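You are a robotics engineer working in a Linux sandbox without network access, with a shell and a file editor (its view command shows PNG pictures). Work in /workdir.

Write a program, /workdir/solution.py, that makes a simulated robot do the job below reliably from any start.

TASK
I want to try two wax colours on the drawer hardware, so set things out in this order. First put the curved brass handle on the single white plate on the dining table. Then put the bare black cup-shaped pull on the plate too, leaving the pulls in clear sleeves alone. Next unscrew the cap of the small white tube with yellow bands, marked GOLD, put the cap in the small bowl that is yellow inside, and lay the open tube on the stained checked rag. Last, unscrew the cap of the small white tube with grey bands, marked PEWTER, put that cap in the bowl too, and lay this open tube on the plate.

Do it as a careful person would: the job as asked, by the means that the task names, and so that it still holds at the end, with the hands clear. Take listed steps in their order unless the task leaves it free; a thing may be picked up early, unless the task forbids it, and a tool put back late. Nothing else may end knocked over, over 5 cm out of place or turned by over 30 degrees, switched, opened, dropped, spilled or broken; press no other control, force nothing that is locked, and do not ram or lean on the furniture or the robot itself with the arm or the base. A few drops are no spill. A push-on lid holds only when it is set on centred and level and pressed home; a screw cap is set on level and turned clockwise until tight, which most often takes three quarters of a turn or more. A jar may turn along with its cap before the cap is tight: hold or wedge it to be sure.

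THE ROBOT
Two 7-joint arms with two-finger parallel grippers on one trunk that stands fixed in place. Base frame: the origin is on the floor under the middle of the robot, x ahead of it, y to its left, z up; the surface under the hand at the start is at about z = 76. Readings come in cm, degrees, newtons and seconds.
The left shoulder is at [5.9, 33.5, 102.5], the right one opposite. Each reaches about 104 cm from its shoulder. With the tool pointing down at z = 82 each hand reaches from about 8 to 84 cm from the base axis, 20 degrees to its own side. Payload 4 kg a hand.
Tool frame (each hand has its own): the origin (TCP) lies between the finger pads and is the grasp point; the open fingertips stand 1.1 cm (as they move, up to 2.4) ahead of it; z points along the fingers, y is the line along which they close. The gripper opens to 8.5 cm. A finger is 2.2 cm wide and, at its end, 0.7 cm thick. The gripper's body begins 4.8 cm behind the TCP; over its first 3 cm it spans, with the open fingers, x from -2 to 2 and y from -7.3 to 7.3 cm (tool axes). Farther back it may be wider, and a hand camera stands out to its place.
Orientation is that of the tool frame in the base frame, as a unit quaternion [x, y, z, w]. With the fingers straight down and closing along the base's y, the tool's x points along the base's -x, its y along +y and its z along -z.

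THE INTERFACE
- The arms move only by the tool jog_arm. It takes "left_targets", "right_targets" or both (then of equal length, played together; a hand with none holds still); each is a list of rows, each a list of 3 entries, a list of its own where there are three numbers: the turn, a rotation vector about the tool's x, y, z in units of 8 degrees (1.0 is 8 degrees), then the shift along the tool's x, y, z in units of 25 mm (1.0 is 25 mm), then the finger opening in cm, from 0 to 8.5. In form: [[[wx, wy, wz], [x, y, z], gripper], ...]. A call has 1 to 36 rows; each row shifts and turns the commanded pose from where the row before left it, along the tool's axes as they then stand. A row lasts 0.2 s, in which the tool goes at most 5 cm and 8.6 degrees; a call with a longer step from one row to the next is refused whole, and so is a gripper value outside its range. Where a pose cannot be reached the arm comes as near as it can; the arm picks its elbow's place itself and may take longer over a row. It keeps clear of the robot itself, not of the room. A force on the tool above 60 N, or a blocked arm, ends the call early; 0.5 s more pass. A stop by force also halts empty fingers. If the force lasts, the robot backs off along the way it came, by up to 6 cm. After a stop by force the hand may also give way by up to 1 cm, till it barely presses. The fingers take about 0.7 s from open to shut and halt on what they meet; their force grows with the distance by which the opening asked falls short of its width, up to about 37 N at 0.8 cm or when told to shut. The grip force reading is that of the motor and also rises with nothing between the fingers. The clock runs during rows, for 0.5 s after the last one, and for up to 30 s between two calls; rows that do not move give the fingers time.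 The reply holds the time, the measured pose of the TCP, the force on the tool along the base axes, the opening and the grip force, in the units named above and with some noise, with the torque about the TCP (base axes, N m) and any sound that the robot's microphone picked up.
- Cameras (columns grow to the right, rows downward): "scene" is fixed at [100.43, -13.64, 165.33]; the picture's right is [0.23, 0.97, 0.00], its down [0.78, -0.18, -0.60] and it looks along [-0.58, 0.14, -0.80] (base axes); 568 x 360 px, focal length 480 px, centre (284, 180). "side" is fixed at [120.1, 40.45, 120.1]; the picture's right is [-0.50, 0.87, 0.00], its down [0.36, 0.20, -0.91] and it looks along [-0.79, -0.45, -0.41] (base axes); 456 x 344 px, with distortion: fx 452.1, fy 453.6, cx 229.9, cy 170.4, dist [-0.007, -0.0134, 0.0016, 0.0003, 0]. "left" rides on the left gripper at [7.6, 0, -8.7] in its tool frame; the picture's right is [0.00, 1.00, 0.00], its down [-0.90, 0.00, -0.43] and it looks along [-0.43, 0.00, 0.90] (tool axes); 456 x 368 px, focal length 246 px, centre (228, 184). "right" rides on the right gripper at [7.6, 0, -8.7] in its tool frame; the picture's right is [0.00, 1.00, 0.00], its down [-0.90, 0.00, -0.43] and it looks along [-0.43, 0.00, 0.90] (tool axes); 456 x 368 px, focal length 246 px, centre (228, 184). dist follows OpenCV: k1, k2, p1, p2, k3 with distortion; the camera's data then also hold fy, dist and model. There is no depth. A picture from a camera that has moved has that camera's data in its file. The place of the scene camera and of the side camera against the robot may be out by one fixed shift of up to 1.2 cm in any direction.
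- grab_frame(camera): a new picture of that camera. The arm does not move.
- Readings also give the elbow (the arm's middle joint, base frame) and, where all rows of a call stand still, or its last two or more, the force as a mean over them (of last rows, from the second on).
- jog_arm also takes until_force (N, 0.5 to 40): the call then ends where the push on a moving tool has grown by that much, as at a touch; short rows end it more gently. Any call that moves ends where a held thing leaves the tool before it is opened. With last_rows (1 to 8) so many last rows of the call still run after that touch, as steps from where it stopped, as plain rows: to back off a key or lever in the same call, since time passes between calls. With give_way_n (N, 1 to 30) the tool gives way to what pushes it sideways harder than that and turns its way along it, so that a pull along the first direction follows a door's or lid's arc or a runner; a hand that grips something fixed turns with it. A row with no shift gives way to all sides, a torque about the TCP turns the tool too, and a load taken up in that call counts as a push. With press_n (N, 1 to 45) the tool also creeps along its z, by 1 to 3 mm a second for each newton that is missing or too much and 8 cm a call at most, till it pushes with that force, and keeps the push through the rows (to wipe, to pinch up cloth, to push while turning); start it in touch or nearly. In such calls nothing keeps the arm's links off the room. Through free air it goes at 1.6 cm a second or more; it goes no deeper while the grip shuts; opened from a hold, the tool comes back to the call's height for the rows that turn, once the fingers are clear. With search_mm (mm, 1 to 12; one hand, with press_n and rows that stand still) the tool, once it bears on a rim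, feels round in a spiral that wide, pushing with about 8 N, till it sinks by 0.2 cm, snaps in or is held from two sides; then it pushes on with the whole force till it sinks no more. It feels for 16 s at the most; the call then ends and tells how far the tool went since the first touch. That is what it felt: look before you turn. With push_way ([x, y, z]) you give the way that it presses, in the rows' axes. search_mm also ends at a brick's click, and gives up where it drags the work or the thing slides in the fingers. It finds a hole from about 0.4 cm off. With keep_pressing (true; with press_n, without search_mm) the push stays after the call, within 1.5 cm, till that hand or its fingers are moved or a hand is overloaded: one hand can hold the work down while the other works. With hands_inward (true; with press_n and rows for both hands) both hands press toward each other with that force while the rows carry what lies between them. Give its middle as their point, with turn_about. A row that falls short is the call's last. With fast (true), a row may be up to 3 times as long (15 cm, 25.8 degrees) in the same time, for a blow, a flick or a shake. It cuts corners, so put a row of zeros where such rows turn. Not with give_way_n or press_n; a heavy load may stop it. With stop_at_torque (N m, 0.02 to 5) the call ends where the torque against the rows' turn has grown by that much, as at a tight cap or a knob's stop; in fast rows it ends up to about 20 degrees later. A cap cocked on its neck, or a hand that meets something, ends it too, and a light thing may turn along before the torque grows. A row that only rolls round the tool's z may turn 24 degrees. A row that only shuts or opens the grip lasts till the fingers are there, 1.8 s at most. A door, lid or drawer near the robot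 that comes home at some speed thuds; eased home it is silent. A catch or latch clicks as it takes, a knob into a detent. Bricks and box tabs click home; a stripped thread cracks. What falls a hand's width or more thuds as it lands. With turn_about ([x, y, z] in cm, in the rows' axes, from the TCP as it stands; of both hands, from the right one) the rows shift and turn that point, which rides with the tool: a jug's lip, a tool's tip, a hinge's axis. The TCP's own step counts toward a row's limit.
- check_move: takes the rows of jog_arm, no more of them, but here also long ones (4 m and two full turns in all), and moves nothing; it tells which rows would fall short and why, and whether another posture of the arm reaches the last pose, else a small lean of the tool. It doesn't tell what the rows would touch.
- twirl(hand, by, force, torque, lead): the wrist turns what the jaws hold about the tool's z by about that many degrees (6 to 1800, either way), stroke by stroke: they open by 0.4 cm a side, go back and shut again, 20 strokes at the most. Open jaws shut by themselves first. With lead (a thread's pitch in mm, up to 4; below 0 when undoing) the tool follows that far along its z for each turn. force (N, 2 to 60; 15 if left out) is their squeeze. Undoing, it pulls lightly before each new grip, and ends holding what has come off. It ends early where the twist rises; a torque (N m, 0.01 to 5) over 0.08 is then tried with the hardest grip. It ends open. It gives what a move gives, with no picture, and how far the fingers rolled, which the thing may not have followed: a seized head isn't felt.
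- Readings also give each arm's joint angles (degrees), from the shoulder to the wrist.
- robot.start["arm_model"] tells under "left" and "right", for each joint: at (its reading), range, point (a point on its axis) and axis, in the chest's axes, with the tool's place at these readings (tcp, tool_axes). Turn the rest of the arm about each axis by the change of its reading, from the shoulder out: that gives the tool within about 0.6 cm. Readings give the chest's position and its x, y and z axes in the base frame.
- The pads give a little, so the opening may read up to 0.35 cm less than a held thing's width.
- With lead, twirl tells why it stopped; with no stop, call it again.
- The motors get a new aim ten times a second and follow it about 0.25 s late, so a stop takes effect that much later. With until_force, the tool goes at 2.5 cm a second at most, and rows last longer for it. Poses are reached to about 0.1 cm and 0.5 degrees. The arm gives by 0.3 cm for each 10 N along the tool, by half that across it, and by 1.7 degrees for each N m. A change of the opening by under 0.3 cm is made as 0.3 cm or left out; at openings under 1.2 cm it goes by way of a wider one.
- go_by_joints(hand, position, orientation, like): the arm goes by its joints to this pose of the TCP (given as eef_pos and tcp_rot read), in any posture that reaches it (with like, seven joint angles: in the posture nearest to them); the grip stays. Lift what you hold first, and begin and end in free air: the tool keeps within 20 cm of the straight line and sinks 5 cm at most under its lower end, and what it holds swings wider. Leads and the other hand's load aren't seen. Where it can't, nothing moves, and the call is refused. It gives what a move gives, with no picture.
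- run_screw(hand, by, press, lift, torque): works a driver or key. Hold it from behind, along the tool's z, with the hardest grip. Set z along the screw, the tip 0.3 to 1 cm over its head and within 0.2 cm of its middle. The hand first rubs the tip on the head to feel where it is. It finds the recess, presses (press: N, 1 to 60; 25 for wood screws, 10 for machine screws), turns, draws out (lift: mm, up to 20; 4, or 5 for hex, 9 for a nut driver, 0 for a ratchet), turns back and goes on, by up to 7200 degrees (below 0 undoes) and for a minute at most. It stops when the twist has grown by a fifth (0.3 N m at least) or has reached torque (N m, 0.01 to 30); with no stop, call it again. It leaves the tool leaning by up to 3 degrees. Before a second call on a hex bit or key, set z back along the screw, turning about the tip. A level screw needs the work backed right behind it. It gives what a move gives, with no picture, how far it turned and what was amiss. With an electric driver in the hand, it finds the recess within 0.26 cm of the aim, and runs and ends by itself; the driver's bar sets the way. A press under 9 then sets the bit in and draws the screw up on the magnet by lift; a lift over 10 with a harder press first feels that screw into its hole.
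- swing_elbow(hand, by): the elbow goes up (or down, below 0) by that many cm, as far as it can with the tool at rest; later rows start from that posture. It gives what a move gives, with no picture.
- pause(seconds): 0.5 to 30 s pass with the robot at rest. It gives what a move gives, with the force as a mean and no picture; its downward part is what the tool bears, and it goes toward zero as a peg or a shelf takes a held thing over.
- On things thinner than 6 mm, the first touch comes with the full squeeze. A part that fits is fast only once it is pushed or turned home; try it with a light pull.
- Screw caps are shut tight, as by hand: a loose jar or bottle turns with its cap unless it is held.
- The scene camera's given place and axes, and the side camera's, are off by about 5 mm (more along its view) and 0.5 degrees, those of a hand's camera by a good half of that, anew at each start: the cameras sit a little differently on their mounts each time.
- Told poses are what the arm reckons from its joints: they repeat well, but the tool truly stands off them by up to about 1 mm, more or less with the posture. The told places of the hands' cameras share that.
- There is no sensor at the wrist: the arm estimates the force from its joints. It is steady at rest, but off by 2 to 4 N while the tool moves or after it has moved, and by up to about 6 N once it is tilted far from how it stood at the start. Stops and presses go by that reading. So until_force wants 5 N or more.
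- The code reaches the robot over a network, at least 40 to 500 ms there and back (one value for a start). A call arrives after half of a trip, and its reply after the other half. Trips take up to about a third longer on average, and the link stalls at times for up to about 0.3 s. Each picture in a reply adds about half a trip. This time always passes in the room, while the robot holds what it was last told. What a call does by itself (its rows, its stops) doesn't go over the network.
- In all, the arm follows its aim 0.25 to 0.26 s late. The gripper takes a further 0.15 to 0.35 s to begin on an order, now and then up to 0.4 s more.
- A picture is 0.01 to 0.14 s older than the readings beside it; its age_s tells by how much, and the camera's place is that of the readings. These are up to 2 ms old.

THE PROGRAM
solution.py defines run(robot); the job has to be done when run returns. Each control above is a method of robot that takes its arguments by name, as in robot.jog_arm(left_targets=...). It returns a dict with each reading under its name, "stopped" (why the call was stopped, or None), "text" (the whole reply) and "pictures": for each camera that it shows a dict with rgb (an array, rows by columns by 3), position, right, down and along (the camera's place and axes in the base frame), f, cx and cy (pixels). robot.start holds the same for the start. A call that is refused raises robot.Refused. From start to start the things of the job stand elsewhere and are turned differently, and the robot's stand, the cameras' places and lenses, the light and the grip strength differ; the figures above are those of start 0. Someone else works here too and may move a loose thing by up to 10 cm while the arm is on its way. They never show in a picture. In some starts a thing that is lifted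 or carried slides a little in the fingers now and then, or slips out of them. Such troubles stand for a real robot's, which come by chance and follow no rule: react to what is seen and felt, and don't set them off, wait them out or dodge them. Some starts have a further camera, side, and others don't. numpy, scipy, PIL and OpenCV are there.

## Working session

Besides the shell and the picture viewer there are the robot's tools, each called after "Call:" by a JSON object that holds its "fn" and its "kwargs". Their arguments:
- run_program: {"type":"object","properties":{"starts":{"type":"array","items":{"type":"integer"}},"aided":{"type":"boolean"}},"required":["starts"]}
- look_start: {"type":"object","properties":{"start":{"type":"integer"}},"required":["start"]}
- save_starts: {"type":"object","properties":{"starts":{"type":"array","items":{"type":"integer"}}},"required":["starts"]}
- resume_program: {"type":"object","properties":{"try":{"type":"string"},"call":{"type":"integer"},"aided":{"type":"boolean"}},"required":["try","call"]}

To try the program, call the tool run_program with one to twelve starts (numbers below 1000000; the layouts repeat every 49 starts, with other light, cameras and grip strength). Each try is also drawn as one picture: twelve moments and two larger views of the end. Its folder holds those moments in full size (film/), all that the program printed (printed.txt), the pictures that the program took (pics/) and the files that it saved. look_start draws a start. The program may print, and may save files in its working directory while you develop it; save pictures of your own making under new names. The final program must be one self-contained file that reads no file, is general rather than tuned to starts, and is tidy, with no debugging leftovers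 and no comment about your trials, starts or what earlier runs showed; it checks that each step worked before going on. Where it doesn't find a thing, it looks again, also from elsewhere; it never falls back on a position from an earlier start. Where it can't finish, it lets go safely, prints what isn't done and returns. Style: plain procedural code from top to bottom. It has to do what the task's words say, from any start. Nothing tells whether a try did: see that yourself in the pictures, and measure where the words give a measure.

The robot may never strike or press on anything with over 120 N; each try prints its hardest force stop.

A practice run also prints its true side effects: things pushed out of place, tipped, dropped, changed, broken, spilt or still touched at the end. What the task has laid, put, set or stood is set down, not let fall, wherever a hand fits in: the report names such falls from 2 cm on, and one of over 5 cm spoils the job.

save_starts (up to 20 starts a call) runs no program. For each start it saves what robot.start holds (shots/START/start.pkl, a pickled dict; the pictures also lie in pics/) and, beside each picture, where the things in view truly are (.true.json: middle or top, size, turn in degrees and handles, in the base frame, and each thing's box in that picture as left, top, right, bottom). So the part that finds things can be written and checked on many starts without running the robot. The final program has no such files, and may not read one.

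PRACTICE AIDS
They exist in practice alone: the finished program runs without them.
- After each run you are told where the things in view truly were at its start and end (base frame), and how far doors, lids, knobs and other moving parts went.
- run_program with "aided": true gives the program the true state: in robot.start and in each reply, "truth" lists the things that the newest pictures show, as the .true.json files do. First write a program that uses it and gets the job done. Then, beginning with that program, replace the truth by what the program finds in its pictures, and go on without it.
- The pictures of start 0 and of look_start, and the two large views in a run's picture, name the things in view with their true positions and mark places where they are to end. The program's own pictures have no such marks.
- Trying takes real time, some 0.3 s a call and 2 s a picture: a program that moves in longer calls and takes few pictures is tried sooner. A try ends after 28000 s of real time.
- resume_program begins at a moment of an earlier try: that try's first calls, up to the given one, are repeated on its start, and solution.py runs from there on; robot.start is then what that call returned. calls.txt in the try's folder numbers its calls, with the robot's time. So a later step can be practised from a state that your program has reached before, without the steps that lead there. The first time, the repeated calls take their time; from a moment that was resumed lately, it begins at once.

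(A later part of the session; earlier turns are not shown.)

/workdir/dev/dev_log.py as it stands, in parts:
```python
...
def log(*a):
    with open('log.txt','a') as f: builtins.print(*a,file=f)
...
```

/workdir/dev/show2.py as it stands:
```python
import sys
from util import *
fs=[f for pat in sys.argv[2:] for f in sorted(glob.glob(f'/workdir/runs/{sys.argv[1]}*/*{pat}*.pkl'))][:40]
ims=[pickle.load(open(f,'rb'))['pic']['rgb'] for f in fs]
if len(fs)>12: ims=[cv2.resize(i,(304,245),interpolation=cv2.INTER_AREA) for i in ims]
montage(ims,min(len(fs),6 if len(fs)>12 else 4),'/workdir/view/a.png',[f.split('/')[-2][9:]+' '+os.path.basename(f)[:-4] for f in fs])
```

Call:
{"fn": "run_program", "kwargs": {"starts": [153,156,158,159,161,163,166,167,168,170,171,172], "aided": true}}

```text
start 153: the program ran to its end; ended at 315 s after 159 calls; force stops 0; side effects: none; picture: runs/029_start153/film.png
truly, at the start (base frame, cm): curved brass handle middle [56.4, 8.5, 76.5], turned -104.0 degrees; tea plate middle [31.9, 4.0, 77.0], turned 91.0 degrees; cup pull middle [55.0, 25.7, 77.1], turned 94.0 degrees; gold wax tube middle [46.6, -13.6, 76.7], turned 110.0 degrees; small bowl middle [33.4, -42.8, 78.3], turned -103.0 degrees; checked rag middle [42.9, 23.0, 76.3], its own corners [[37.8, 31.7, 76.8], [35.5, 21.0, 76.3], [52.8, 15.3, 76.1], [53.7, 19.9, 76.6]], 100% lying open; pewter wax tube middle [45.3, -24.0, 76.7], turned 120.0 degrees; tube cap middle [50.1, -12.3, 77.2], turned 110.0 degrees; tube cap middle [48.5, -22.1, 77.2], turned 120.0 degrees; pull sleeve middle [62.7, -6.8, 77.0], its own corners [[55.8, -11.7, 76.9], [64.4, -15.3, 76.4], [69.0, -1.4, 77.0], [61.2, 1.4, 77.0]], 93% lying open; wrapped cup pull middle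 [63.0, -5.7, 77.2], turned -110.0 degrees; pull sleeve middle [61.9, -24.3, 77.0], its own corners [[65.4, -16.6, 76.8], [56.2, -17.8, 76.4], [59.2, -32.1, 77.0], [67.3, -30.7, 77.0]], 92% lying open; wrapped cup pull middle [62.2, -25.4, 77.2], turned 100.0 degrees; empty sleeve middle [56.0, -42.8, 76.1], its own corners [[52.7, -51.2, 76.2], [61.9, -49.5, 76.3], [59.2, -34.8, 76.1], [50.2, -36.4, 76.3]], 100% lying open; machine screw middle [75.8, 9.2, 76.4], turned -142.0 degrees; screw bag middle [75.8, 9.1, 76.4], its own corners [[79.0, 8.6, 76.2], [77.1, 12.1, 76.2], [72.8, 9.5, 76.5], [74.4, 6.4, 76.5]], 98% lying open
truly, at the end (base frame, cm): curved brass handle middle [36.1, 4.0, 77.9], turned -87.0 degrees; tea plate middle [32.2, 3.9, 77.0], turned 91.0 degrees; cup pull middle [29.1, 4.2, 77.6], turned 85.0 degrees; gold wax tube middle [44.0, 21.9, 76.9], turned -119.0 degrees; small bowl middle [33.4, -42.8, 78.3], turned -103.0 degrees; checked rag middle [42.9, 23.0, 76.3], its own corners [[37.8, 31.6, 76.9], [35.5, 21.0, 76.3], [52.7, 15.3, 76.1], [53.7, 19.9, 76.7]], 100% lying open; pewter wax tube middle [34.8, 4.0, 77.2], turned -175.0 degrees; tube cap middle [34.3, -41.8, 77.4], turned -138.0 degrees; tube cap middle [32.4, -43.4, 77.4], turned -139.0 degrees; empty sleeve middle [56.0, -42.8, 76.1], its own corners [[52.7, -51.2, 76.2], [61.9, -49.5, 76.3], [59.2, -34.8, 76.1], [50.2, -36.4, 76.3]], 100% lying open; wrapped cup pull middle [62.2, -25.4, 77.2], turned 100.0 degrees; pull sleeve middle [61.9, -24.3, 77.0], its own corners [[65.4, -16.6, 76.8], [56.2, -17.8, 76.4], [59.2, -32.1, 77.0], [67.3, -30.7, 77.0]], 92% lying open; pull sleeve middle [73.2, -40.0, 77.0], its own corners [[65.3, -37.2, 76.8], [67.3, -46.4, 76.4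], [81.3, -42.1, 77.0], [79.2, -34.2, 77.1]], 92% lying open; wrapped cup pull middle [74.3, -39.7, 77.2], turned -165.0 degrees; pull sleeve middle [62.7, -6.8, 77.0], its own corners [[55.8, -11.7, 76.9], [64.4, -15.3, 76.4], [69.0, -1.4, 77.0], [61.2, 1.4, 77.0]], 93% lying open; machine screw middle [69.7, -58.1, 76.3], turned -20.0 degrees

start 156: the program ran to its end; ended at 308 s after 157 calls; force stops 0; side effects: none; picture: runs/029_start156/film.png
truly, at the start (base frame, cm): curved brass handle middle [60.1, 26.1, 76.5], turned -62.0 degrees; tea plate middle [35.7, 2.4, 77.0], turned -172.0 degrees; cup pull middle [60.3, 8.5, 77.1], turned -159.0 degrees; gold wax tube middle [46.6, -13.6, 76.7], turned 110.0 degrees; small bowl middle [41.2, -49.0, 78.3], turned -105.0 degrees; checked rag middle [42.9, 23.0, 76.3], its own corners [[37.8, 31.7, 76.8], [35.5, 21.0, 76.3], [52.8, 15.3, 76.1], [53.7, 19.9, 76.6]], 100% lying open; pewter wax tube middle [45.3, -24.0, 76.7], turned 120.0 degrees; tube cap middle [50.1, -12.3, 77.2], turned 110.0 degrees; tube cap middle [48.5, -22.1, 77.2], turned 120.0 degrees; pull sleeve middle [62.7, -6.8, 77.0], its own corners [[55.8, -11.7, 76.9], [64.4, -15.3, 76.4], [69.0, -1.4, 77.0], [61.2, 1.4, 77.0]], 93% lying open; pull sleeve middle [61.9, -24.3, 77.0], its own corners [[65.4, -16.6, 76.8], [56.2, -17.8, 76.4], [59.2, -32.1, 77.0], [67.3, -30.7, 77.0]], 92% lying open; wrapped cup pull middle [63.0, -5.7, 77.2], turned -110.0 degrees; wrapped cup pull middle [62.2, -25.4, 77.2], turned 100.0 degrees; empty sleeve middle [56.0, -42.8, 76.1], its own corners [[52.7, -51.2, 76.2], [61.9, -49.5, 76.3], [59.2, -34.8, 76.1], [50.2, -36.4, 76.3]], 100% lying open; pull sleeve middle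 [73.2, -40.0, 77.0], its own corners [[65.3, -37.2, 76.8], [67.3, -46.4, 76.4], [81.3, -42.1, 77.0], [79.2, -34.2, 77.1]], 92% lying open; wrapped cup pull middle [74.3, -39.7, 77.2], turned -165.0 degrees
truly, at the end (base frame, cm): curved brass handle middle [40.4, 2.5, 78.0], turned -90.0 degrees; tea plate middle [35.7, 2.4, 77.0], turned -172.0 degrees; cup pull middle [32.9, 2.7, 77.6], turned 87.0 degrees; gold wax tube middle [43.6, 22.2, 76.9], turned -121.0 degrees; small bowl middle [41.2, -49.0, 78.3], turned -105.0 degrees; checked rag middle [42.9, 23.0, 76.3], its own corners [[37.8, 31.6, 76.9], [35.5, 21.0, 76.3], [52.7, 15.3, 76.1], [53.7, 19.8, 76.8]], 100% lying open; pewter wax tube middle [38.9, 1.9, 77.2], turned 179.0 degrees; tube cap middle [42.1, -48.3, 77.4], turned -143.0 degrees; tube cap middle [39.9, -49.8, 77.4], turned -143.0 degrees; empty sleeve middle [56.0, -42.8, 76.1], its own corners [[52.7, -51.2, 76.2], [61.9, -49.5, 76.3], [59.2, -34.8, 76.1], [50.2, -36.4, 76.3]], 100% lying open; wrapped cup pull middle [62.2, -25.4, 77.2], turned 100.0 degrees; pull sleeve middle [61.9, -24.3, 77.0], its own corners [[65.4, -16.6, 76.8], [56.2, -17.8, 76.4], [59.2, -32.1, 77.0], [67.3, -30.7, 77.0]], 92% lying open; pull sleeve middle [73.2, -40.0, 77.0], its own corners [[65.3, -37.2, 76.8], [67.3, -46.4, 76.4], [81.3, -42.1, 77.0], [79.2, -34.2, 77.1]], 92% lying open; wrapped cup pull middle [74.3, -39.7, 77.2], turned -165.0 degrees; pull sleeve middle [62.7, -6.8, 77.0], its own corners [[55.8, -11.7, 76.9], [64.4, -15.3, 76.4], [69.0, -1.4, 77.0], [61.2, 1.4, 77.0]], 93% lying open; machine screw middle [69.7, -58.1, 76.3], turned -20.0 degrees

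start 158: the program ran to its end; ended at 290 s after 153 calls; force stops 0; side effects: none; picture: runs/029_start158/film.png
truly, at the start (base frame, cm): curved brass handle middle [52.0, 12.5, 76.5], turned -108.0 degrees; tea plate middle [33.5, 7.6, 77.0], turned -7.0 degrees; cup pull middle [64.3, 15.5, 77.1], turned -22.0 degrees; gold wax tube middle [46.6, -8.6, 76.7], turned 110.0 degrees; small bowl middle [28.3, -43.4, 78.3], turned -104.0 degrees; checked rag middle [42.9, 28.0, 76.3], its own corners [[37.8, 36.7, 76.8], [35.5, 26.0, 76.3], [52.8, 20.3, 76.1], [53.7, 24.9, 76.6]], 100% lying open; pewter wax tube middle [45.3, -19.0, 76.7], turned 120.0 degrees; tube cap middle [48.5, -17.1, 77.2], turned 120.0 degrees; pull sleeve middle [61.9, -19.3, 77.0], its own corners [[65.4, -11.6, 76.8], [56.2, -12.8, 76.4], [59.2, -27.1, 77.0], [67.3, -25.7, 77.0]], 92% lying open; wrapped cup pull middle [62.2, -20.4, 77.2], turned 100.0 degrees; tube cap middle [50.1, -7.3, 77.2], turned 110.0 degrees; empty sleeve middle [56.0, -37.8, 76.1], its own corners [[52.7, -46.2, 76.2], [61.9, -44.5, 76.3], [59.2, -29.8, 76.1], [50.2, -31.4, 76.3]], 100% lying open; pull sleeve middle [62.7, -1.8, 77.0], its own corners [[55.8, -6.7, 76.9], [64.4, -10.3, 76.4], [69.0, 3.6, 77.0], [61.2, 6.4, 77.0]], 93% lying open; wrapped cup pull middle [63.0, -0.7, 77.2], turned -110.0 degrees; pull sleeve middle [73.2, -35.0, 77.0], its own corners [[65.3, -32.2, 76.8], [67.3, -41.4, 76.4], [81.3, -37.1, 77.0], [79.2, -29.2, 77.1]], 92% lying open; wrapped cup pull middle [74.3, -34.7, 77.2], turned -165.0 degrees
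truly, at the end (base frame, cm): curved brass handle middle [38.4, 7.6, 78.1], turned -90.0 degrees; tea plate middle [33.5, 7.6, 77.0], turned -7.0 degrees; cup pull middle [30.4, 7.7, 77.6], turned 89.0 degrees; gold wax tube middle [43.6, 27.1, 76.9], turned -121.0 degrees; small bowl middle [28.3, -43.4, 78.3], turned -104.0 degrees; checked rag middle [42.9, 28.0, 76.3], its own corners [[37.8, 36.6, 76.9], [35.5, 26.0, 76.3], [52.8, 20.3, 76.1], [53.7, 24.9, 76.8]], 100% lying open; pewter wax tube middle [36.4, 6.6, 77.2], turned 174.0 degrees; tube cap middle [29.3, -42.5, 77.4], turned -148.0 degrees; empty sleeve middle [56.0, -37.8, 76.1], its own corners [[52.7, -46.2, 76.2], [61.9, -44.5, 76.3], [59.2, -29.8, 76.1], [50.2, -31.4, 76.3]], 100% lying open; tube cap middle [27.1, -44.0, 77.4], turned -146.0 degrees; wrapped cup pull middle [62.2, -20.4, 77.2], turned 100.0 degrees; pull sleeve middle [61.9, -19.3, 77.0], its own corners [[65.4, -11.6, 76.8], [56.2, -12.8, 76.4], [59.2, -27.1, 77.0], [67.3, -25.7, 77.0]], 92% lying open; pull sleeve middle [73.2, -35.0, 77.0], its own corners [[65.3, -32.2, 76.8], [67.3, -41.4, 76.4], [81.3, -37.1, 77.0], [79.2, -29.2, 77.1]], 92% lying open; wrapped cup pull middle [74.3, -34.7, 77.2], turned -165.0 degrees; machine screw middle [69.7, -53.1, 76.3], turned -20.0 degrees; machine screw middle [69.8, -56.4, 76.3], turned 8.0 degrees

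start 159: the program ran to its end; ended at 324 s after 164 calls; force stops 0; side effects: none; picture: runs/029_start159/film.png
truly, at the start (base frame, cm): curved brass handle middle [50.2, 10.6, 76.5], turned 3.0 degrees; tea plate middle [30.6, 0.7, 77.0], turned -175.0 degrees; cup pull middle [59.5, 21.7, 77.1], turned 32.0 degrees; gold wax tube middle [46.6, -8.6, 76.7], turned 110.0 degrees; small bowl middle [34.9, -44.2, 78.3], turned -88.0 degrees; checked rag middle [42.9, 28.0, 76.3], its own corners [[37.8, 36.7, 76.8], [35.5, 26.0, 76.3], [52.8, 20.3, 76.1], [53.7, 24.9, 76.6]], 100% lying open; pewter wax tube middle [45.3, -19.0, 76.7], turned 120.0 degrees; tube cap middle [48.5, -17.1, 77.2], turned 120.0 degrees; tube cap middle [50.1, -7.3, 77.2], turned 110.0 degrees; pull sleeve middle [61.9, -19.3, 77.0], its own corners [[65.4, -11.6, 76.8], [56.2, -12.8, 76.4], [59.2, -27.1, 77.0], [67.3, -25.7, 77.0]], 92% lying open; wrapped cup pull middle [62.2, -20.4, 77.2], turned 100.0 degrees; pull sleeve middle [62.7, -1.8, 77.0], its own corners [[55.8, -6.7, 76.9], [64.4, -10.3, 76.4], [69.0, 3.6, 77.0], [61.2, 6.4, 77.0]], 93% lying open; wrapped cup pull middle [63.0, -0.7, 77.2], turned -110.0 degrees; empty sleeve middle [56.0, -37.8, 76.1], its own corners [[52.7, -46.2, 76.2], [61.9, -44.5, 76.3], [59.2, -29.8, 76.1], [50.2, -31.4, 76.3]], 100% lying open; pull sleeve middle [73.2, -35.0, 77.0], its own corners [[65.3, -32.2, 76.8], [67.3, -41.4, 76.4], [81.3, -37.1, 77.0], [79.2, -29.2, 77.1]], 92% lying open; wrapped cup pull middle [74.3, -34.7, 77.2], turned -165.0 degrees
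truly, at the end (base frame, cm): curved brass handle middle [35.5, 1.0, 78.0], turned -89.0 degrees; tea plate middle [30.8, 0.7, 77.0], turned -175.0 degrees; cup pull middle [27.7, 0.7, 77.6], turned 89.0 degrees; gold wax tube middle [43.8, 27.1, 76.9], turned -121.0 degrees; small bowl middle [34.9, -44.2, 78.3], turned -88.0 degrees; checked rag middle [42.9, 28.0, 76.3], its own corners [[37.7, 36.6, 76.9], [35.5, 26.0, 76.3], [52.8, 20.3, 76.1], [53.7, 24.9, 76.8]], 100% lying open; pewter wax tube middle [33.9, 0.5, 77.2], turned -179.0 degrees; tube cap middle [35.9, -43.2, 77.4], turned -143.0 degrees; tube cap middle [33.8, -44.9, 77.4], turned -143.0 degrees; empty sleeve middle [56.0, -37.8, 76.1], its own corners [[52.7, -46.2, 76.2], [61.9, -44.5, 76.3], [59.2, -29.8, 76.1], [50.2, -31.4, 76.3]], 100% lying open; wrapped cup pull middle [62.2, -20.4, 77.2], turned 100.0 degrees; pull sleeve middle [61.9, -19.3, 77.0], its own corners [[65.4, -11.6, 76.8], [56.2, -12.8, 76.4], [59.2, -27.1, 77.0], [67.3, -25.7, 77.0]], 92% lying open; pull sleeve middle [73.2, -35.0, 77.0], its own corners [[65.3, -32.2, 76.8], [67.3, -41.4, 76.4], [81.3, -37.1, 77.0], [79.2, -29.2, 77.1]], 92% lying open; wrapped cup pull middle [74.3, -34.7, 77.2], turned -165.0 degrees; machine screw middle [69.7, -53.1, 76.3], turned -20.0 degrees; machine screw middle [69.8, -56.4, 76.3], turned 8.0 degrees

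start 161: the program ran to its end; ended at 430 s after 228 calls; force stops 0; side effects: none; picture: runs/029_start161/film.png
truly, at the start (base frame, cm): curved brass handle middle [69.4, 5.8, 76.5], turned -91.0 degrees; tea plate middle [42.3, -1.4, 77.0], turned -180.0 degrees; cup pull middle [68.5, 20.9, 77.1], turned 78.0 degrees; gold wax tube middle [51.6, -18.6, 76.7], turned 110.0 degrees; small bowl middle [45.6, -43.8, 78.3], turned -85.0 degrees; checked rag middle [47.9, 18.0, 76.3], its own corners [[42.8, 26.7, 76.8], [40.5, 16.0, 76.3], [57.7, 10.3, 76.1], [58.7, 14.9, 76.6]], 100% lying open; pewter wax tube middle [50.3, -29.0, 76.7], turned 120.0 degrees; tube cap middle [53.5, -27.1, 77.2], turned 120.0 degrees; tube cap middle [55.1, -17.3, 77.2], turned 110.0 degrees; pull sleeve middle [66.9, -29.3, 77.0], its own corners [[70.4, -21.6, 76.8], [61.2, -22.8, 76.4], [64.2, -37.1, 77.0], [72.3, -35.7, 77.0]], 92% lying open; wrapped cup pull middle [67.2, -30.4, 77.2], turned 100.0 degrees; pull sleeve middle [67.6, -11.8, 77.0], its own corners [[60.8, -16.7, 76.9], [69.4, -20.3, 76.4], [74.0, -6.4, 77.0], [66.2, -3.6, 77.0]], 93% lying open; wrapped cup pull middle [68.0, -10.7, 77.2], turned -110.0 degrees; empty sleeve middle [61.0, -47.8, 76.1], its own corners [[57.7, -56.2, 76.2], [66.9, -54.5, 76.3], [64.2, -39.8, 76.1], [55.2, -41.4, 76.3]], 100% lying open; screw bag middle [80.8, 4.1, 76.4], its own corners [[84.0, 3.6, 76.2], [82.1, 7.1, 76.2], [77.8, 4.5, 76.5], [79.4, 1.4, 76.5]], 98% lying open
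truly, at the end (base frame, cm): curved brass handle middle [47.0, -1.4, 77.9], turned -89.0 degrees; tea plate middle [42.8, -1.4, 77.0], turned -179.0 degrees; cup pull middle [39.7, -1.3, 77.6], turned 89.0 degrees; gold wax tube middle [48.1, 17.3, 76.9], turned -116.0 degrees; small bowl middle [45.6, -43.8, 78.3], turned -85.0 degrees; checked rag middle [47.9, 18.0, 76.3], its own corners [[42.8, 26.6, 76.9], [40.5, 16.0, 76.3], [57.7, 10.3, 76.1], [58.7, 14.9, 76.8]], 100% lying open; pewter wax tube middle [44.6, -0.8, 77.2], turned 177.0 degrees; tube cap middle [46.5, -42.9, 77.4], turned 83.0 degrees; tube cap middle [44.8, -44.8, 77.4], turned -136.0 degrees; empty sleeve middle [61.0, -47.8, 76.1], its own corners [[57.7, -56.2, 76.2], [66.9, -54.5, 76.3], [64.2, -39.8, 76.1], [55.2, -41.4, 76.3]], 100% lying open; pull sleeve middle [66.9, -29.3, 77.0], its own corners [[70.4, -21.6, 76.8], [61.2, -22.8, 76.4], [64.2, -37.1, 77.0], [72.3, -35.7, 77.0]], 92% lying open; wrapped cup pull middle [67.2, -30.4, 77.2], turned 100.0 degrees; pull sleeve middle [67.6, -11.8, 77.0], its own corners [[60.8, -16.7, 76.9], [69.4, -20.3, 76.4], [74.0, -6.4, 77.0], [66.2, -3.6, 77.0]], 93% lying open; wrapped cup pull middle [68.0, -10.7, 77.2], turned -110.0 degrees; pull sleeve middle [78.2, -45.0, 77.0], its own corners [[70.3, -42.2, 76.8], [72.3, -51.4, 76.4], [86.3, -47.1, 77.0], [84.2, -39.2, 77.1]], 92% lying open

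start 163: the program ran to its end; ended at 380 s after 163 calls; force stops 0; side effects: none; picture: runs/029_start163/film.png
truly, at the start (base frame, cm): curved brass handle middle [63.8, 7.1, 76.5], turned 0.0 degrees; tea plate middle [33.6, 3.9, 77.0], turned 1.0 degrees; cup pull middle [64.3, 21.6, 77.1], turned 139.0 degrees; gold wax tube middle [46.6, -13.6, 76.7], turned 110.0 degrees; small bowl middle [31.9, -45.7, 78.3], turned 146.0 degrees; checked rag middle [42.9, 23.0, 76.3], its own corners [[37.8, 31.7, 76.8], [35.5, 21.0, 76.3], [52.7, 15.3, 76.1], [53.7, 19.9, 76.6]], 100% lying open; pewter wax tube middle [45.3, -24.0, 76.7], turned 120.0 degrees; tube cap middle [50.1, -12.3, 77.2], turned 110.0 degrees; tube cap middle [48.6, -22.1, 77.2], turned 120.0 degrees; pull sleeve middle [62.7, -6.8, 77.0], its own corners [[55.8, -11.7, 76.9], [64.4, -15.2, 76.4], [69.0, -1.4, 77.0], [61.2, 1.5, 77.0]], 93% lying open; wrapped cup pull middle [63.0, -5.7, 77.2], turned -110.0 degrees; pull sleeve middle [62.0, -24.3, 77.0], its own corners [[65.4, -16.6, 76.8], [56.2, -17.8, 76.4], [59.2, -32.1, 77.0], [67.3, -30.7, 77.0]], 92% lying open; wrapped cup pull middle [62.2, -25.4, 77.2], turned 100.0 degrees; screw bag middle [75.8, 9.2, 76.4], its own corners [[79.0, 8.6, 76.2], [77.1, 12.1, 76.2], [72.8, 9.5, 76.5], [74.4, 6.5, 76.5]], 98% lying open; empty sleeve middle [56.0, -42.8, 76.1], its own corners [[52.7, -51.1, 76.2], [61.9, -49.5, 76.3], [59.2, -34.8, 76.1], [50.2, -36.4, 76.3]], 100% lying open
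truly, at the end (base frame, cm): curved brass handle middle [38.4, 4.0, 78.0], turned -90.0 degrees; tea plate middle [33.6, 3.9, 77.0], turned 1.0 degrees; cup pull middle [30.6, 3.7, 77.6], turned 94.0 degrees; gold wax tube middle [43.8, 22.2, 76.9], turned -120.0 degrees; small bowl middle [31.9, -45.7, 78.3], turned 146.0 degrees; checked rag middle [42.9, 23.0, 76.3], its own corners [[37.8, 31.6, 76.9], [35.5, 21.0, 76.3], [52.7, 15.3, 76.1], [53.7, 19.9, 76.7]], 100% lying open; pewter wax tube middle [36.9, 3.9, 77.2], turned -175.0 degrees; tube cap middle [33.0, -44.9, 77.4], turned -145.0 degrees; tube cap middle [30.9, -46.3, 77.4], turned -145.0 degrees; empty sleeve middle [56.0, -42.8, 76.1], its own corners [[52.7, -51.1, 76.2], [61.9, -49.5, 76.3], [59.2, -34.8, 76.1], [50.2, -36.4, 76.3]], 100% lying open; wrapped cup pull middle [62.2, -25.4, 77.2], turned 100.0 degrees; pull sleeve middle [62.0, -24.3, 77.0], its own corners [[65.4, -16.6, 76.8], [56.2, -17.8, 76.4], [59.2, -32.1, 77.0], [67.3, -30.7, 77.0]], 92% lying open; pull sleeve middle [73.3, -40.0, 77.0], its own corners [[65.3, -37.2, 76.8], [67.3, -46.3, 76.4], [81.3, -42.1, 77.0], [79.2, -34.1, 77.1]], 92% lying open; wrapped cup pull middle [74.4, -39.6, 77.2], turned -165.0 degrees; pull sleeve middle [62.7, -6.8, 77.0], its own corners [[55.8, -11.7, 76.9], [64.4, -15.2, 76.4], [69.0, -1.4, 77.0], [61.2, 1.5, 77.0]], 93% lying open; machine screw middle [69.7, -58.1, 76.3], turned -20.0 degrees

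start 166: the program ran to its end; ended at 368 s after 176 calls; force stops 0; side effects: none; picture: runs/029_start166/film.png
truly, at the start (base frame, cm): curved brass handle middle [60.6, 15.5, 76.5], turned -22.0 degrees; tea plate middle [33.9, 2.0, 77.0], turned 27.0 degrees; cup pull middle [56.7, 26.8, 77.1], turned -95.0 degrees; gold wax tube middle [46.6, -13.6, 76.7], turned 110.0 degrees; small bowl middle [32.3, -19.1, 78.3], turned 74.0 degrees; checked rag middle [42.9, 23.0, 76.3], its own corners [[37.8, 31.7, 76.8], [35.5, 21.0, 76.3], [52.8, 15.3, 76.1], [53.7, 19.9, 76.6]], 100% lying open; pewter wax tube middle [45.3, -24.0, 76.7], turned 120.0 degrees; tube cap middle [50.1, -12.3, 77.2], turned 110.0 degrees; pull sleeve middle [62.7, -6.8, 77.0], its own corners [[55.8, -11.7, 76.9], [64.4, -15.3, 76.4], [69.0, -1.4, 77.0], [61.2, 1.4, 77.0]], 93% lying open; wrapped cup pull middle [63.0, -5.7, 77.2], turned -110.0 degrees; tube cap middle [48.5, -22.1, 77.2], turned 120.0 degrees; pull sleeve middle [61.9, -24.3, 77.0], its own corners [[65.4, -16.6, 76.8], [56.2, -17.8, 76.4], [59.2, -32.1, 77.0], [67.3, -30.7, 77.0]], 92% lying open; wrapped cup pull middle [62.2, -25.4, 77.2], turned 100.0 degrees; screw bag middle [75.8, 9.1, 76.4], its own corners [[79.0, 8.6, 76.2], [77.1, 12.1, 76.2], [72.8, 9.5, 76.5], [74.4, 6.4, 76.5]], 98% lying open; machine screw middle [75.2, 9.5, 76.4], turned 37.0 degrees; empty sleeve middle [56.0, -42.8, 76.1], its own corners [[52.7, -51.2, 76.2], [61.9, -49.5, 76.3], [59.2, -34.8, 76.1], [50.2, -36.4, 76.3]], 100% lying open
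truly, at the end (base frame, cm): curved brass handle middle [38.7, 1.9, 78.0], turned -90.0 degrees; tea plate middle [33.9, 2.0, 77.0], turned 27.0 degrees; cup pull middle [31.1, 1.5, 77.6], turned 97.0 degrees; gold wax tube middle [42.3, 20.3, 76.9], turned -123.0 degrees; small bowl middle [32.3, -19.1, 78.3], turned 74.0 degrees; checked rag middle [42.9, 23.0, 76.3], its own corners [[37.8, 31.7, 76.8], [35.5, 21.0, 76.3], [52.8, 15.3, 76.1], [53.7, 19.9, 76.7]], 100% lying open; pewter wax tube middle [37.3, 2.0, 77.2], turned -175.0 degrees; empty sleeve middle [56.0, -42.8, 76.1], its own corners [[52.7, -51.2, 76.2], [61.9, -49.5, 76.3], [59.2, -34.8, 76.1], [50.2, -36.4, 76.3]], 100% lying open; tube cap middle [32.4, -20.3, 77.4], turned 116.0 degrees; tube cap middle [32.3, -17.6, 77.4], turned -90.0 degrees; wrapped cup pull middle [62.2, -25.4, 77.2], turned 100.0 degrees; pull sleeve middle [61.9, -24.3, 77.0], its own corners [[65.4, -16.6, 76.8], [56.2, -17.8, 76.4], [59.2, -32.1, 77.0], [67.3, -30.7, 77.0]], 92% lying open; pull sleeve middle [73.2, -40.0, 77.0], its own corners [[65.3, -37.2, 76.8], [67.3, -46.4, 76.4], [81.3, -42.1, 77.0], [79.2, -34.2, 77.1]], 92% lying open; wrapped cup pull middle [74.3, -39.7, 77.2], turned -165.0 degrees; pull sleeve middle [62.7, -6.8, 77.0], its own corners [[55.8, -11.7, 76.9], [64.4, -15.3, 76.4], [69.0, -1.4, 77.0], [61.2, 1.4, 77.0]], 93% lying open; machine screw middle [69.7, -58.1, 76.3], turned -20.0 degrees

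start 167: the program ran to its end; ended at 313 s after 166 calls; force stops 0; side effects: none; picture: runs/029_start167/film.png
truly, at the start (base frame, cm): curved brass handle middle [69.5, 6.7, 76.5], turned 177.0 degrees; tea plate middle [39.6, 3.5, 77.0], turned 10.0 degrees; cup pull middle [70.7, 15.8, 77.1], turned -9.0 degrees; gold wax tube middle [51.6, -13.6, 76.7], turned 110.0 degrees; small bowl middle [39.4, -57.0, 78.3], turned -97.0 degrees; checked rag middle [47.9, 23.0, 76.3], its own corners [[42.8, 31.7, 76.8], [40.5, 21.0, 76.3], [57.7, 15.3, 76.1], [58.7, 19.9, 76.6]], 100% lying open; pewter wax tube middle [50.3, -24.0, 76.7], turned 120.0 degrees; tube cap middle [53.6, -22.1, 77.2], turned 120.0 degrees; tube cap middle [55.1, -12.3, 77.2], turned 110.0 degrees; pull sleeve middle [67.0, -24.3, 77.0], its own corners [[70.4, -16.6, 76.8], [61.2, -17.8, 76.4], [64.2, -32.1, 77.0], [72.3, -30.7, 77.0]], 92% lying open; wrapped cup pull middle [67.2, -25.4, 77.2], turned 100.0 degrees; pull sleeve middle [67.7, -6.8, 77.0], its own corners [[60.8, -11.7, 76.9], [69.4, -15.2, 76.4], [74.0, -1.4, 77.0], [66.2, 1.5, 77.0]], 93% lying open; wrapped cup pull middle [68.0, -5.7, 77.2], turned -110.0 degrees; empty sleeve middle [61.0, -42.8, 76.1], its own corners [[57.7, -51.1, 76.2], [66.9, -49.5, 76.3], [64.2, -34.8, 76.1], [55.2, -36.4, 76.3]], 100% lying open; machine screw middle [80.8, 9.2, 76.4], turned -142.0 degrees; screw bag middle [80.8, 9.2, 76.4], its own corners [[84.0, 8.6, 76.2], [82.1, 12.1, 76.2], [77.8, 9.5, 76.5], [79.4, 6.5, 76.5]], 98% lying open
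truly, at the end (base frame, cm): curved brass handle middle [44.0, 3.6, 78.0], turned -90.0 degrees; tea plate middle [39.6, 3.5, 77.0], turned 10.0 degrees; cup pull middle [36.4, 3.6, 77.6], turned 89.0 degrees; gold wax tube middle [48.5, 22.0, 76.9], turned -121.0 degrees; small bowl middle [39.4, -57.0, 78.3], turned -97.0 degrees; checked rag middle [47.9, 23.0, 76.3], its own corners [[42.8, 31.6, 76.9], [40.5, 21.0, 76.3], [57.7, 15.3, 76.1], [58.7, 19.9, 76.8]], 100% lying open; pewter wax tube middle [42.6, 3.6, 77.2], turned -178.0 degrees; tube cap middle [40.9, -56.5, 77.4], turned -150.0 degrees; empty sleeve middle [61.0, -42.8, 76.1], its own corners [[57.7, -51.1, 76.2], [66.9, -49.5, 76.3], [64.2, -34.8, 76.1], [55.2, -36.4, 76.3]], 100% lying open; tube cap middle [38.3, -57.6, 77.4], turned -155.0 degrees; wrapped cup pull middle [67.2, -25.4, 77.2], turned 100.0 degrees; pull sleeve middle [67.0, -24.3, 77.0], its own corners [[70.4, -16.6, 76.8], [61.2, -17.8, 76.4], [64.2, -32.1, 77.0], [72.3, -30.7, 77.0]], 92% lying open; pull sleeve middle [78.3, -40.0, 77.0], its own corners [[70.3, -37.2, 76.8], [72.3, -46.3, 76.4], [86.3, -42.1, 77.0], [84.2, -34.1, 77.1]], 92% lying open; wrapped cup pull middle [79.4, -39.6, 77.2], turned -165.0 degrees

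start 168: the program ran to its end; ended at 380 s after 184 calls; force stops 0; side effects: none; picture: runs/029_start168/film.png
truly, at the start (base frame, cm): curved brass handle middle [52.8, 5.7, 76.5], turned -164.0 degrees; tea plate middle [33.5, 1.9, 77.0], turned 106.0 degrees; cup pull middle [63.3, 17.8, 77.1], turned -158.0 degrees; gold wax tube middle [46.6, -13.6, 76.7], turned 110.0 degrees; small bowl middle [28.7, -21.4, 78.3], turned -18.0 degrees; checked rag middle [42.9, 23.0, 76.3], its own corners [[37.8, 31.7, 76.8], [35.5, 21.0, 76.3], [52.8, 15.3, 76.1], [53.7, 19.9, 76.6]], 100% lying open; pewter wax tube middle [45.3, -24.0, 76.7], turned 120.0 degrees; tube cap middle [48.5, -22.1, 77.2], turned 120.0 degrees; tube cap middle [50.1, -12.3, 77.2], turned 110.0 degrees; pull sleeve middle [61.9, -24.3, 77.0], its own corners [[65.4, -16.6, 76.8], [56.2, -17.8, 76.4], [59.2, -32.1, 77.0], [67.3, -30.7, 77.0]], 92% lying open; wrapped cup pull middle [62.2, -25.4, 77.2], turned 100.0 degrees; pull sleeve middle [62.7, -6.8, 77.0], its own corners [[55.8, -11.7, 76.9], [64.4, -15.3, 76.4], [69.0, -1.4, 77.0], [61.2, 1.4, 77.0]], 93% lying open; wrapped cup pull middle [63.0, -5.7, 77.2], turned -110.0 degrees; empty sleeve middle [56.0, -42.8, 76.1], its own corners [[52.7, -51.2, 76.2], [61.9, -49.5, 76.3], [59.2, -34.8, 76.1], [50.2, -36.4, 76.3]], 100% lying open; pull sleeve middle [73.2, -40.0, 77.0], its own corners [[65.3, -37.2, 76.8], [67.3, -46.4, 76.4], [81.3, -42.1, 77.0], [79.2, -34.2, 77.1]], 92% lying open; wrapped cup pull middle [74.3, -39.7, 77.2], turned -165.0 degrees
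truly, at the end (base frame, cm): curved brass handle middle [38.4, 2.0, 78.1], turned -90.0 degrees; tea plate middle [33.5, 2.0, 77.0], turned 106.0 degrees; cup pull middle [31.7, 2.7, 78.7], turned -95.0 degrees; gold wax tube middle [43.4, 22.2, 76.9], turned -120.0 degrees; small bowl middle [28.7, -21.4, 78.3], turned -18.0 degrees; checked rag middle [42.9, 23.0, 76.3], its own corners [[37.8, 31.6, 76.9], [35.5, 21.0, 76.2], [52.7, 15.3, 76.1], [53.7, 19.9, 76.8]], 100% lying open; pewter wax tube middle [35.5, 1.5, 77.2], turned 174.0 degrees; empty sleeve middle [56.0, -42.8, 76.1], its own corners [[52.7, -51.2, 76.2], [61.9, -49.5, 76.3], [59.2, -34.8, 76.1], [50.2, -36.4, 76.3]], 100% lying open; tube cap middle [28.5, -22.7, 77.4], turned -92.0 degrees; tube cap middle [28.6, -19.8, 77.4], turned 117.0 degrees; wrapped cup pull middle [62.2, -25.4, 77.2], turned 100.0 degrees; pull sleeve middle [61.9, -24.3, 77.0], its own corners [[65.4, -16.6, 76.8], [56.2, -17.8, 76.4], [59.2, -32.1, 77.0], [67.3, -30.7, 77.0]], 92% lying open; pull sleeve middle [73.2, -40.0, 77.0], its own corners [[65.3, -37.2, 76.8], [67.3, -46.4, 76.4], [81.3, -42.1, 77.0], [79.2, -34.2, 77.1]], 92% lying open; wrapped cup pull middle [74.3, -39.7, 77.2], turned -165.0 degrees; pull sleeve middle [62.7, -6.8, 77.0], its own corners [[55.8, -11.7, 76.9], [64.4, -15.3, 76.4], [69.0, -1.4, 77.0], [61.2, 1.4, 77.0]], 93% lying open; machine screw middle [69.7, -58.1, 76.3], turned -20.0 degrees

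start 170: the program ran to its end; ended at 301 s after 159 calls; force stops 0; side effects: none; picture: runs/029_start170/film.png
truly, at the start (base frame, cm): curved brass handle middle [63.2, 11.2, 76.5], turned 179.0 degrees; tea plate middle [30.5, -3.1, 77.0], turned 86.0 degrees; cup pull middle [63.4, 19.9, 77.1], turned 127.0 degrees; gold wax tube middle [46.6, -13.6, 76.7], turned 110.0 degrees; small bowl middle [39.3, -55.5, 78.3], turned 179.0 degrees; checked rag middle [42.9, 23.0, 76.3], its own corners [[37.8, 31.7, 76.8], [35.5, 21.0, 76.3], [52.7, 15.3, 76.1], [53.7, 19.9, 76.6]], 100% lying open; pewter wax tube middle [45.3, -24.0, 76.7], turned 120.0 degrees; tube cap middle [48.6, -22.1, 77.2], turned 120.0 degrees; tube cap middle [50.1, -12.3, 77.2], turned 110.0 degrees; pull sleeve middle [62.0, -24.3, 77.0], its own corners [[65.4, -16.6, 76.8], [56.2, -17.8, 76.4], [59.2, -32.1, 77.0], [67.3, -30.7, 77.0]], 92% lying open; wrapped cup pull middle [62.2, -25.4, 77.2], turned 100.0 degrees; pull sleeve middle [62.7, -6.8, 77.0], its own corners [[55.8, -11.7, 76.9], [64.4, -15.2, 76.4], [69.0, -1.4, 77.0], [61.2, 1.5, 77.0]], 93% lying open; wrapped cup pull middle [63.0, -5.7, 77.2], turned -110.0 degrees; empty sleeve middle [56.0, -42.8, 76.1], its own corners [[52.7, -51.1, 76.2], [61.9, -49.5, 76.3], [59.2, -34.8, 76.1], [50.2, -36.4, 76.3]], 100% lying open; pull sleeve middle [73.3, -40.0, 77.0], its own corners [[65.3, -37.2, 76.8], [67.3, -46.3, 76.4], [81.3, -42.1, 77.0], [79.2, -34.1, 77.1]], 92% lying open; wrapped cup pull middle [74.4, -39.6, 77.2], turned -165.0 degrees
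truly, at the end (base frame, cm): curved brass handle middle [33.3, -3.3, 77.4], turned -99.0 degrees; tea plate middle [30.9, -3.0, 77.0], turned 87.0 degrees; cup pull middle [28.1, -3.2, 77.6], turned 97.0 degrees; gold wax tube middle [43.3, 21.8, 76.9], turned -115.0 degrees; small bowl middle [39.3, -55.5, 78.3], turned 179.0 degrees; checked rag middle [42.9, 23.0, 76.3], its own corners [[37.8, 31.7, 76.9], [35.5, 21.0, 76.2], [52.7, 15.3, 76.1], [53.7, 19.9, 76.8]], 100% lying open; pewter wax tube middle [31.6, -1.7, 77.5], turned 175.0 degrees; empty sleeve middle [56.0, -42.8, 76.1], its own corners [[52.7, -51.1, 76.2], [61.9, -49.5, 76.3], [59.2, -34.8, 76.1], [50.2, -36.4, 76.3]], 100% lying open; tube cap middle [40.5, -54.9, 77.4], turned -153.0 degrees; tube cap middle [38.1, -56.1, 77.4], turned -153.0 degrees; wrapped cup pull middle [62.2, -25.4, 77.2], turned 100.0 degrees; pull sleeve middle [62.0, -24.3, 77.0], its own corners [[65.4, -16.6, 76.8], [56.2, -17.8, 76.4], [59.2, -32.1, 77.0], [67.3, -30.7, 77.0]], 92% lying open; pull sleeve middle [73.3, -40.0, 77.0], its own corners [[65.3, -37.2, 76.8], [67.3, -46.3, 76.4], [81.3, -42.1, 77.0], [79.2, -34.1, 77.1]], 92% lying open; wrapped cup pull middle [74.4, -39.6, 77.2], turned -165.0 degrees; pull sleeve middle [62.7, -6.8, 77.0], its own corners [[55.8, -11.7, 76.9], [64.4, -15.2, 76.4], [69.0, -1.4, 77.0], [61.2, 1.5, 77.0]], 93% lying open; machine screw middle [69.7, -58.1, 76.3], turned -20.0 degrees

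start 171: the program ran to its end; ended at 363 s after 180 calls; force stops 0; side effects: none; picture: runs/029_start171/film.png
truly, at the start (base frame, cm): curved brass handle middle [72.9, 3.2, 76.5], turned 94.0 degrees; tea plate middle [37.7, 8.0, 77.0], turned 15.0 degrees; cup pull middle [57.0, 28.1, 77.1], turned -107.0 degrees; gold wax tube middle [46.6, -8.6, 76.7], turned 110.0 degrees; small bowl middle [30.6, -28.2, 78.3], turned -57.0 degrees; checked rag middle [42.9, 28.0, 76.3], its own corners [[37.9, 36.7, 76.7], [35.5, 26.1, 76.2], [52.7, 20.2, 76.1], [53.7, 24.8, 76.7]], 100% lying open; pewter wax tube middle [45.3, -19.0, 76.7], turned 120.0 degrees; tube cap middle [48.5, -17.1, 77.2], turned 120.0 degrees; tube cap middle [50.1, -7.3, 77.2], turned 110.0 degrees; pull sleeve middle [61.9, -19.3, 77.0], its own corners [[65.4, -11.6, 76.8], [56.2, -12.8, 76.4], [59.2, -27.1, 77.0], [67.3, -25.7, 77.0]], 92% lying open; wrapped cup pull middle [62.2, -20.4, 77.2], turned 100.0 degrees; pull sleeve middle [62.7, -1.8, 77.0], its own corners [[55.8, -6.7, 76.9], [64.4, -10.3, 76.4], [69.0, 3.6, 77.0], [61.2, 6.4, 77.0]], 93% lying open; wrapped cup pull middle [63.0, -0.7, 77.2], turned -110.0 degrees; empty sleeve middle [56.0, -37.8, 76.1], its own corners [[52.7, -46.2, 76.2], [61.9, -44.5, 76.3], [59.2, -29.8, 76.1], [50.2, -31.4, 76.3]], 100% lying open; pull sleeve middle [73.2, -35.0, 77.0], its own corners [[65.3, -32.2, 76.8], [67.3, -41.4, 76.4], [81.3, -37.1, 77.0], [79.2, -29.2, 77.1]], 92% lying open; wrapped cup pull middle [74.3, -34.7, 77.2], turned -165.0 degrees
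truly, at the end (base frame, cm): curved brass handle middle [42.5, 8.3, 78.1], turned -90.0 degrees; tea plate middle [37.7, 8.0, 77.0], turned 15.0 degrees; cup pull middle [34.9, 8.2, 77.6], turned 89.0 degrees; gold wax tube middle [43.3, 27.2, 76.9], turned -120.0 degrees; small bowl middle [30.6, -28.2, 78.3], turned -57.0 degrees; checked rag middle [42.9, 28.0, 76.3], its own corners [[37.9, 36.7, 76.8], [35.5, 26.1, 76.2], [52.7, 20.2, 76.1], [53.6, 24.7, 76.8]], 100% lying open; pewter wax tube middle [41.0, 8.1, 77.2], turned -179.0 degrees; tube cap middle [30.1, -29.5, 77.4], turned -114.0 degrees; tube cap middle [31.0, -27.1, 77.4], turned -109.0 degrees; empty sleeve middle [56.0, -37.8, 76.1], its own corners [[52.7, -46.2, 76.2], [61.9, -44.5, 76.3], [59.2, -29.8, 76.1], [50.2, -31.4, 76.3]], 100% lying open; wrapped cup pull middle [62.2, -20.4, 77.2], turned 100.0 degrees; pull sleeve middle [61.9, -19.3, 77.0], its own corners [[65.4, -11.6, 76.8], [56.2, -12.8, 76.4], [59.2, -27.1, 77.0], [67.3, -25.7, 77.0]], 92% lying open; pull sleeve middle [73.2, -35.0, 77.0], its own corners [[65.3, -32.2, 76.8], [67.3, -41.4, 76.4], [81.3, -37.1, 77.0], [79.2, -29.2, 77.1]], 92% lying open; wrapped cup pull middle [74.3, -34.7, 77.2], turned -165.0 degrees; machine screw middle [69.7, -53.1, 76.3], turned -20.0 degrees; machine screw middle [69.8, -56.4, 76.3], turned 8.0 degrees

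start 172: the program ran to its end; ended at 363 s after 165 calls; force stops 0; side effects: none; picture: runs/029_start172/film.png
truly, at the start (base frame, cm): curved brass handle middle [57.1, 23.6, 76.5], turned 103.0 degrees; tea plate middle [31.9, 2.9, 77.0], turned 103.0 degrees; cup pull middle [64.3, 9.9, 77.1], turned -51.0 degrees; gold wax tube middle [46.6, -13.6, 76.7], turned 110.0 degrees; small bowl middle [37.0, -46.5, 78.3], turned -162.0 degrees; checked rag middle [42.9, 23.0, 76.3], its own corners [[37.8, 31.7, 76.8], [35.5, 21.0, 76.3], [52.8, 15.3, 76.1], [53.7, 19.9, 76.6]], 100% lying open; pewter wax tube middle [45.3, -24.0, 76.7], turned 120.0 degrees; tube cap middle [48.5, -22.1, 77.2], turned 120.0 degrees; tube cap middle [50.1, -12.3, 77.2], turned 110.0 degrees; pull sleeve middle [61.9, -24.3, 77.0], its own corners [[65.4, -16.6, 76.8], [56.2, -17.8, 76.4], [59.2, -32.1, 77.0], [67.3, -30.7, 77.0]], 92% lying open; wrapped cup pull middle [62.2, -25.4, 77.2], turned 100.0 degrees; pull sleeve middle [62.7, -6.8, 77.0], its own corners [[55.8, -11.7, 76.9], [64.4, -15.3, 76.4], [69.0, -1.4, 77.0], [61.2, 1.4, 77.0]], 93% lying open; wrapped cup pull middle [63.0, -5.7, 77.2], turned -110.0 degrees; machine screw middle [75.2, 9.5, 76.4], turned 37.0 degrees; machine screw middle [75.8, 9.2, 76.4], turned -142.0 degrees; screw bag middle [75.8, 9.1, 76.4], its own corners [[79.0, 8.6, 76.2], [77.1, 12.1, 76.2], [72.8, 9.5, 76.5], [74.4, 6.4, 76.5]], 98% lying open
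truly, at the end (base frame, cm): curved brass handle middle [36.5, 2.7, 78.0], turned -90.0 degrees; tea plate middle [31.9, 2.9, 77.0], turned 103.0 degrees; cup pull middle [28.9, 3.1, 77.6], turned 87.0 degrees; gold wax tube middle [43.6, 21.8, 76.9], turned -121.0 degrees; small bowl middle [37.0, -46.5, 78.3], turned -162.0 degrees; checked rag middle [42.9, 23.0, 76.3], its own corners [[37.8, 31.6, 76.9], [35.5, 21.0, 76.2], [52.7, 15.3, 76.1], [53.7, 19.8, 76.8]], 100% lying open; pewter wax tube middle [34.5, 3.0, 77.2], turned -174.0 degrees; tube cap middle [38.1, -45.8, 77.4], turned -144.0 degrees; tube cap middle [36.0, -47.4, 77.4], turned -145.0 degrees; empty sleeve middle [56.0, -42.8, 76.1], its own corners [[52.7, -51.2, 76.2], [61.9, -49.5, 76.3], [59.2, -34.8, 76.1], [50.2, -36.4, 76.3]], 100% lying open; wrapped cup pull middle [62.2, -25.4, 77.2], turned 100.0 degrees; pull sleeve middle [61.9, -24.3, 77.0], its own corners [[65.4, -16.6, 76.8], [56.2, -17.8, 76.4], [59.2, -32.1, 77.0], [67.3, -30.7, 77.0]], 92% lying open; pull sleeve middle [73.2, -40.0, 77.0], its own corners [[65.3, -37.2, 76.8], [67.3, -46.4, 76.4], [81.3, -42.1, 77.0], [79.2, -34.2, 77.1]], 92% lying open; wrapped cup pull middle [74.3, -39.7, 77.2], turned -165.0 degrees; pull sleeve middle [62.7, -6.8, 77.0], its own corners [[55.8, -11.7, 76.9], [64.4, -15.3, 76.4], [69.0, -1.4, 77.0], [61.2, 1.4, 77.0]], 93% lying open; machine screw middle [69.7, -58.1, 76.3], turned -20.0 degrees
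```

```bash
cd /workdir/runs; cat > /workdir/dev/summ.sh <<'EOF'
cd /workdir/runs; for d in $1*; do echo "== $d $(head -3 $d/printed.txt)"; grep -E "^(AREA|CHANGED_AREA|SEARCH|PUT_ASIDE|UNSCREW|DRAW_CAP|GO_ELBOW)|left the tool" $d/log.txt | sed -E 's/^ +([0-9.]+) .*left the tool.*/LEFT@\1/; s/ \(array.*//; s/CHANGED_//; s/AREA //; s/DRAW_CAP True/D/; s/UNSCREW [a-z]* True/U/; s/SEARCH/S/' | cut -c1-40 | tr '\n' ';'; echo; done
EOF
bash /workdir/dev/summ.sh 029; cd /workdir/dev; python show2.py 029 laytube-pewter
```

```text
== 029_start153 
S plate;brass 10.8;dark 21.2;S bowl;D;U;pale 1.8;10.1;D;U;pale 3.7;12.6;
== 029_start156 
S plate;brass 11.8;dark 30.8;S bowl;D;U;pale 1.9;12.1;D;U;pale 3.8;11.6;
== 029_start158 
brass 10.4;dark 28.5;S bowl;D;U;pale 1.9;10.8;D;U;pale 3.9;12.4;
== 029_start159 
S plate;S handle;brass 10.6;dark 30.2;S bowl;S rag;D;U;pale 2.1;9.3;D;U;pale 4.0;8.3;
== 029_start161 
S plate;S handle;brass 11.6;dark 32.4;D;U;pale 1.9;12.0;PUT_ASIDE right [ 51.  -10.8  76. ];LEFT@241.2;UNSCREW pewter False;PUT_ASIDE left [ 49.  -12.8  76. ];S pewter;LEFT@336.7;D;U;pale 4.0;13.5;
== 029_start163 
S plate;S handle;brass 11.9;LEFT@69.6;dark 33.9;S bowl;D;U;pale 1.9;11.1;D;U;pale 3.8;12.8;
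== 029_start166 
S plate;brass 11.8;dark 33.3;S bowl;LEFT@100.4;UNSCREW gold False;S gold;D;U;pale 1.9;12.9;D;U;pale 3.7;13.2;
== 029_start167 
S plate;S handle;brass 10.2;S pull;dark 32.6;S bowl;D;U;pale 1.7;11.8;D;U;pale 3.5;11.9;
== 029_start168 
S plate;brass 12.4;LEFT@49.3;LEFT@51.1;dark 19.5;S bowl;LEFT@107.0;D;U;pale 1.9;11.9;LEFT@249.3;D;U;pale 3.6;11.5;
== 029_start170 
S plate;S handle;brass 10.1;dark 24.9;S bowl;D;U;pale 1.8;10.2;D;U;pale 3.7;21.6;
== 029_start171 
S plate;S handle;brass 11.6;dark 26.9;S bowl;D;U;pale 2.2;11.2;S pewter;S pewter;D;U;pale 4.2;12.4;
== 029_start172 
S plate;brass 11.6;dark 28.6;S bowl;D;U;pale 1.9;12.3;D;U;pale 3.8;13.3;
```

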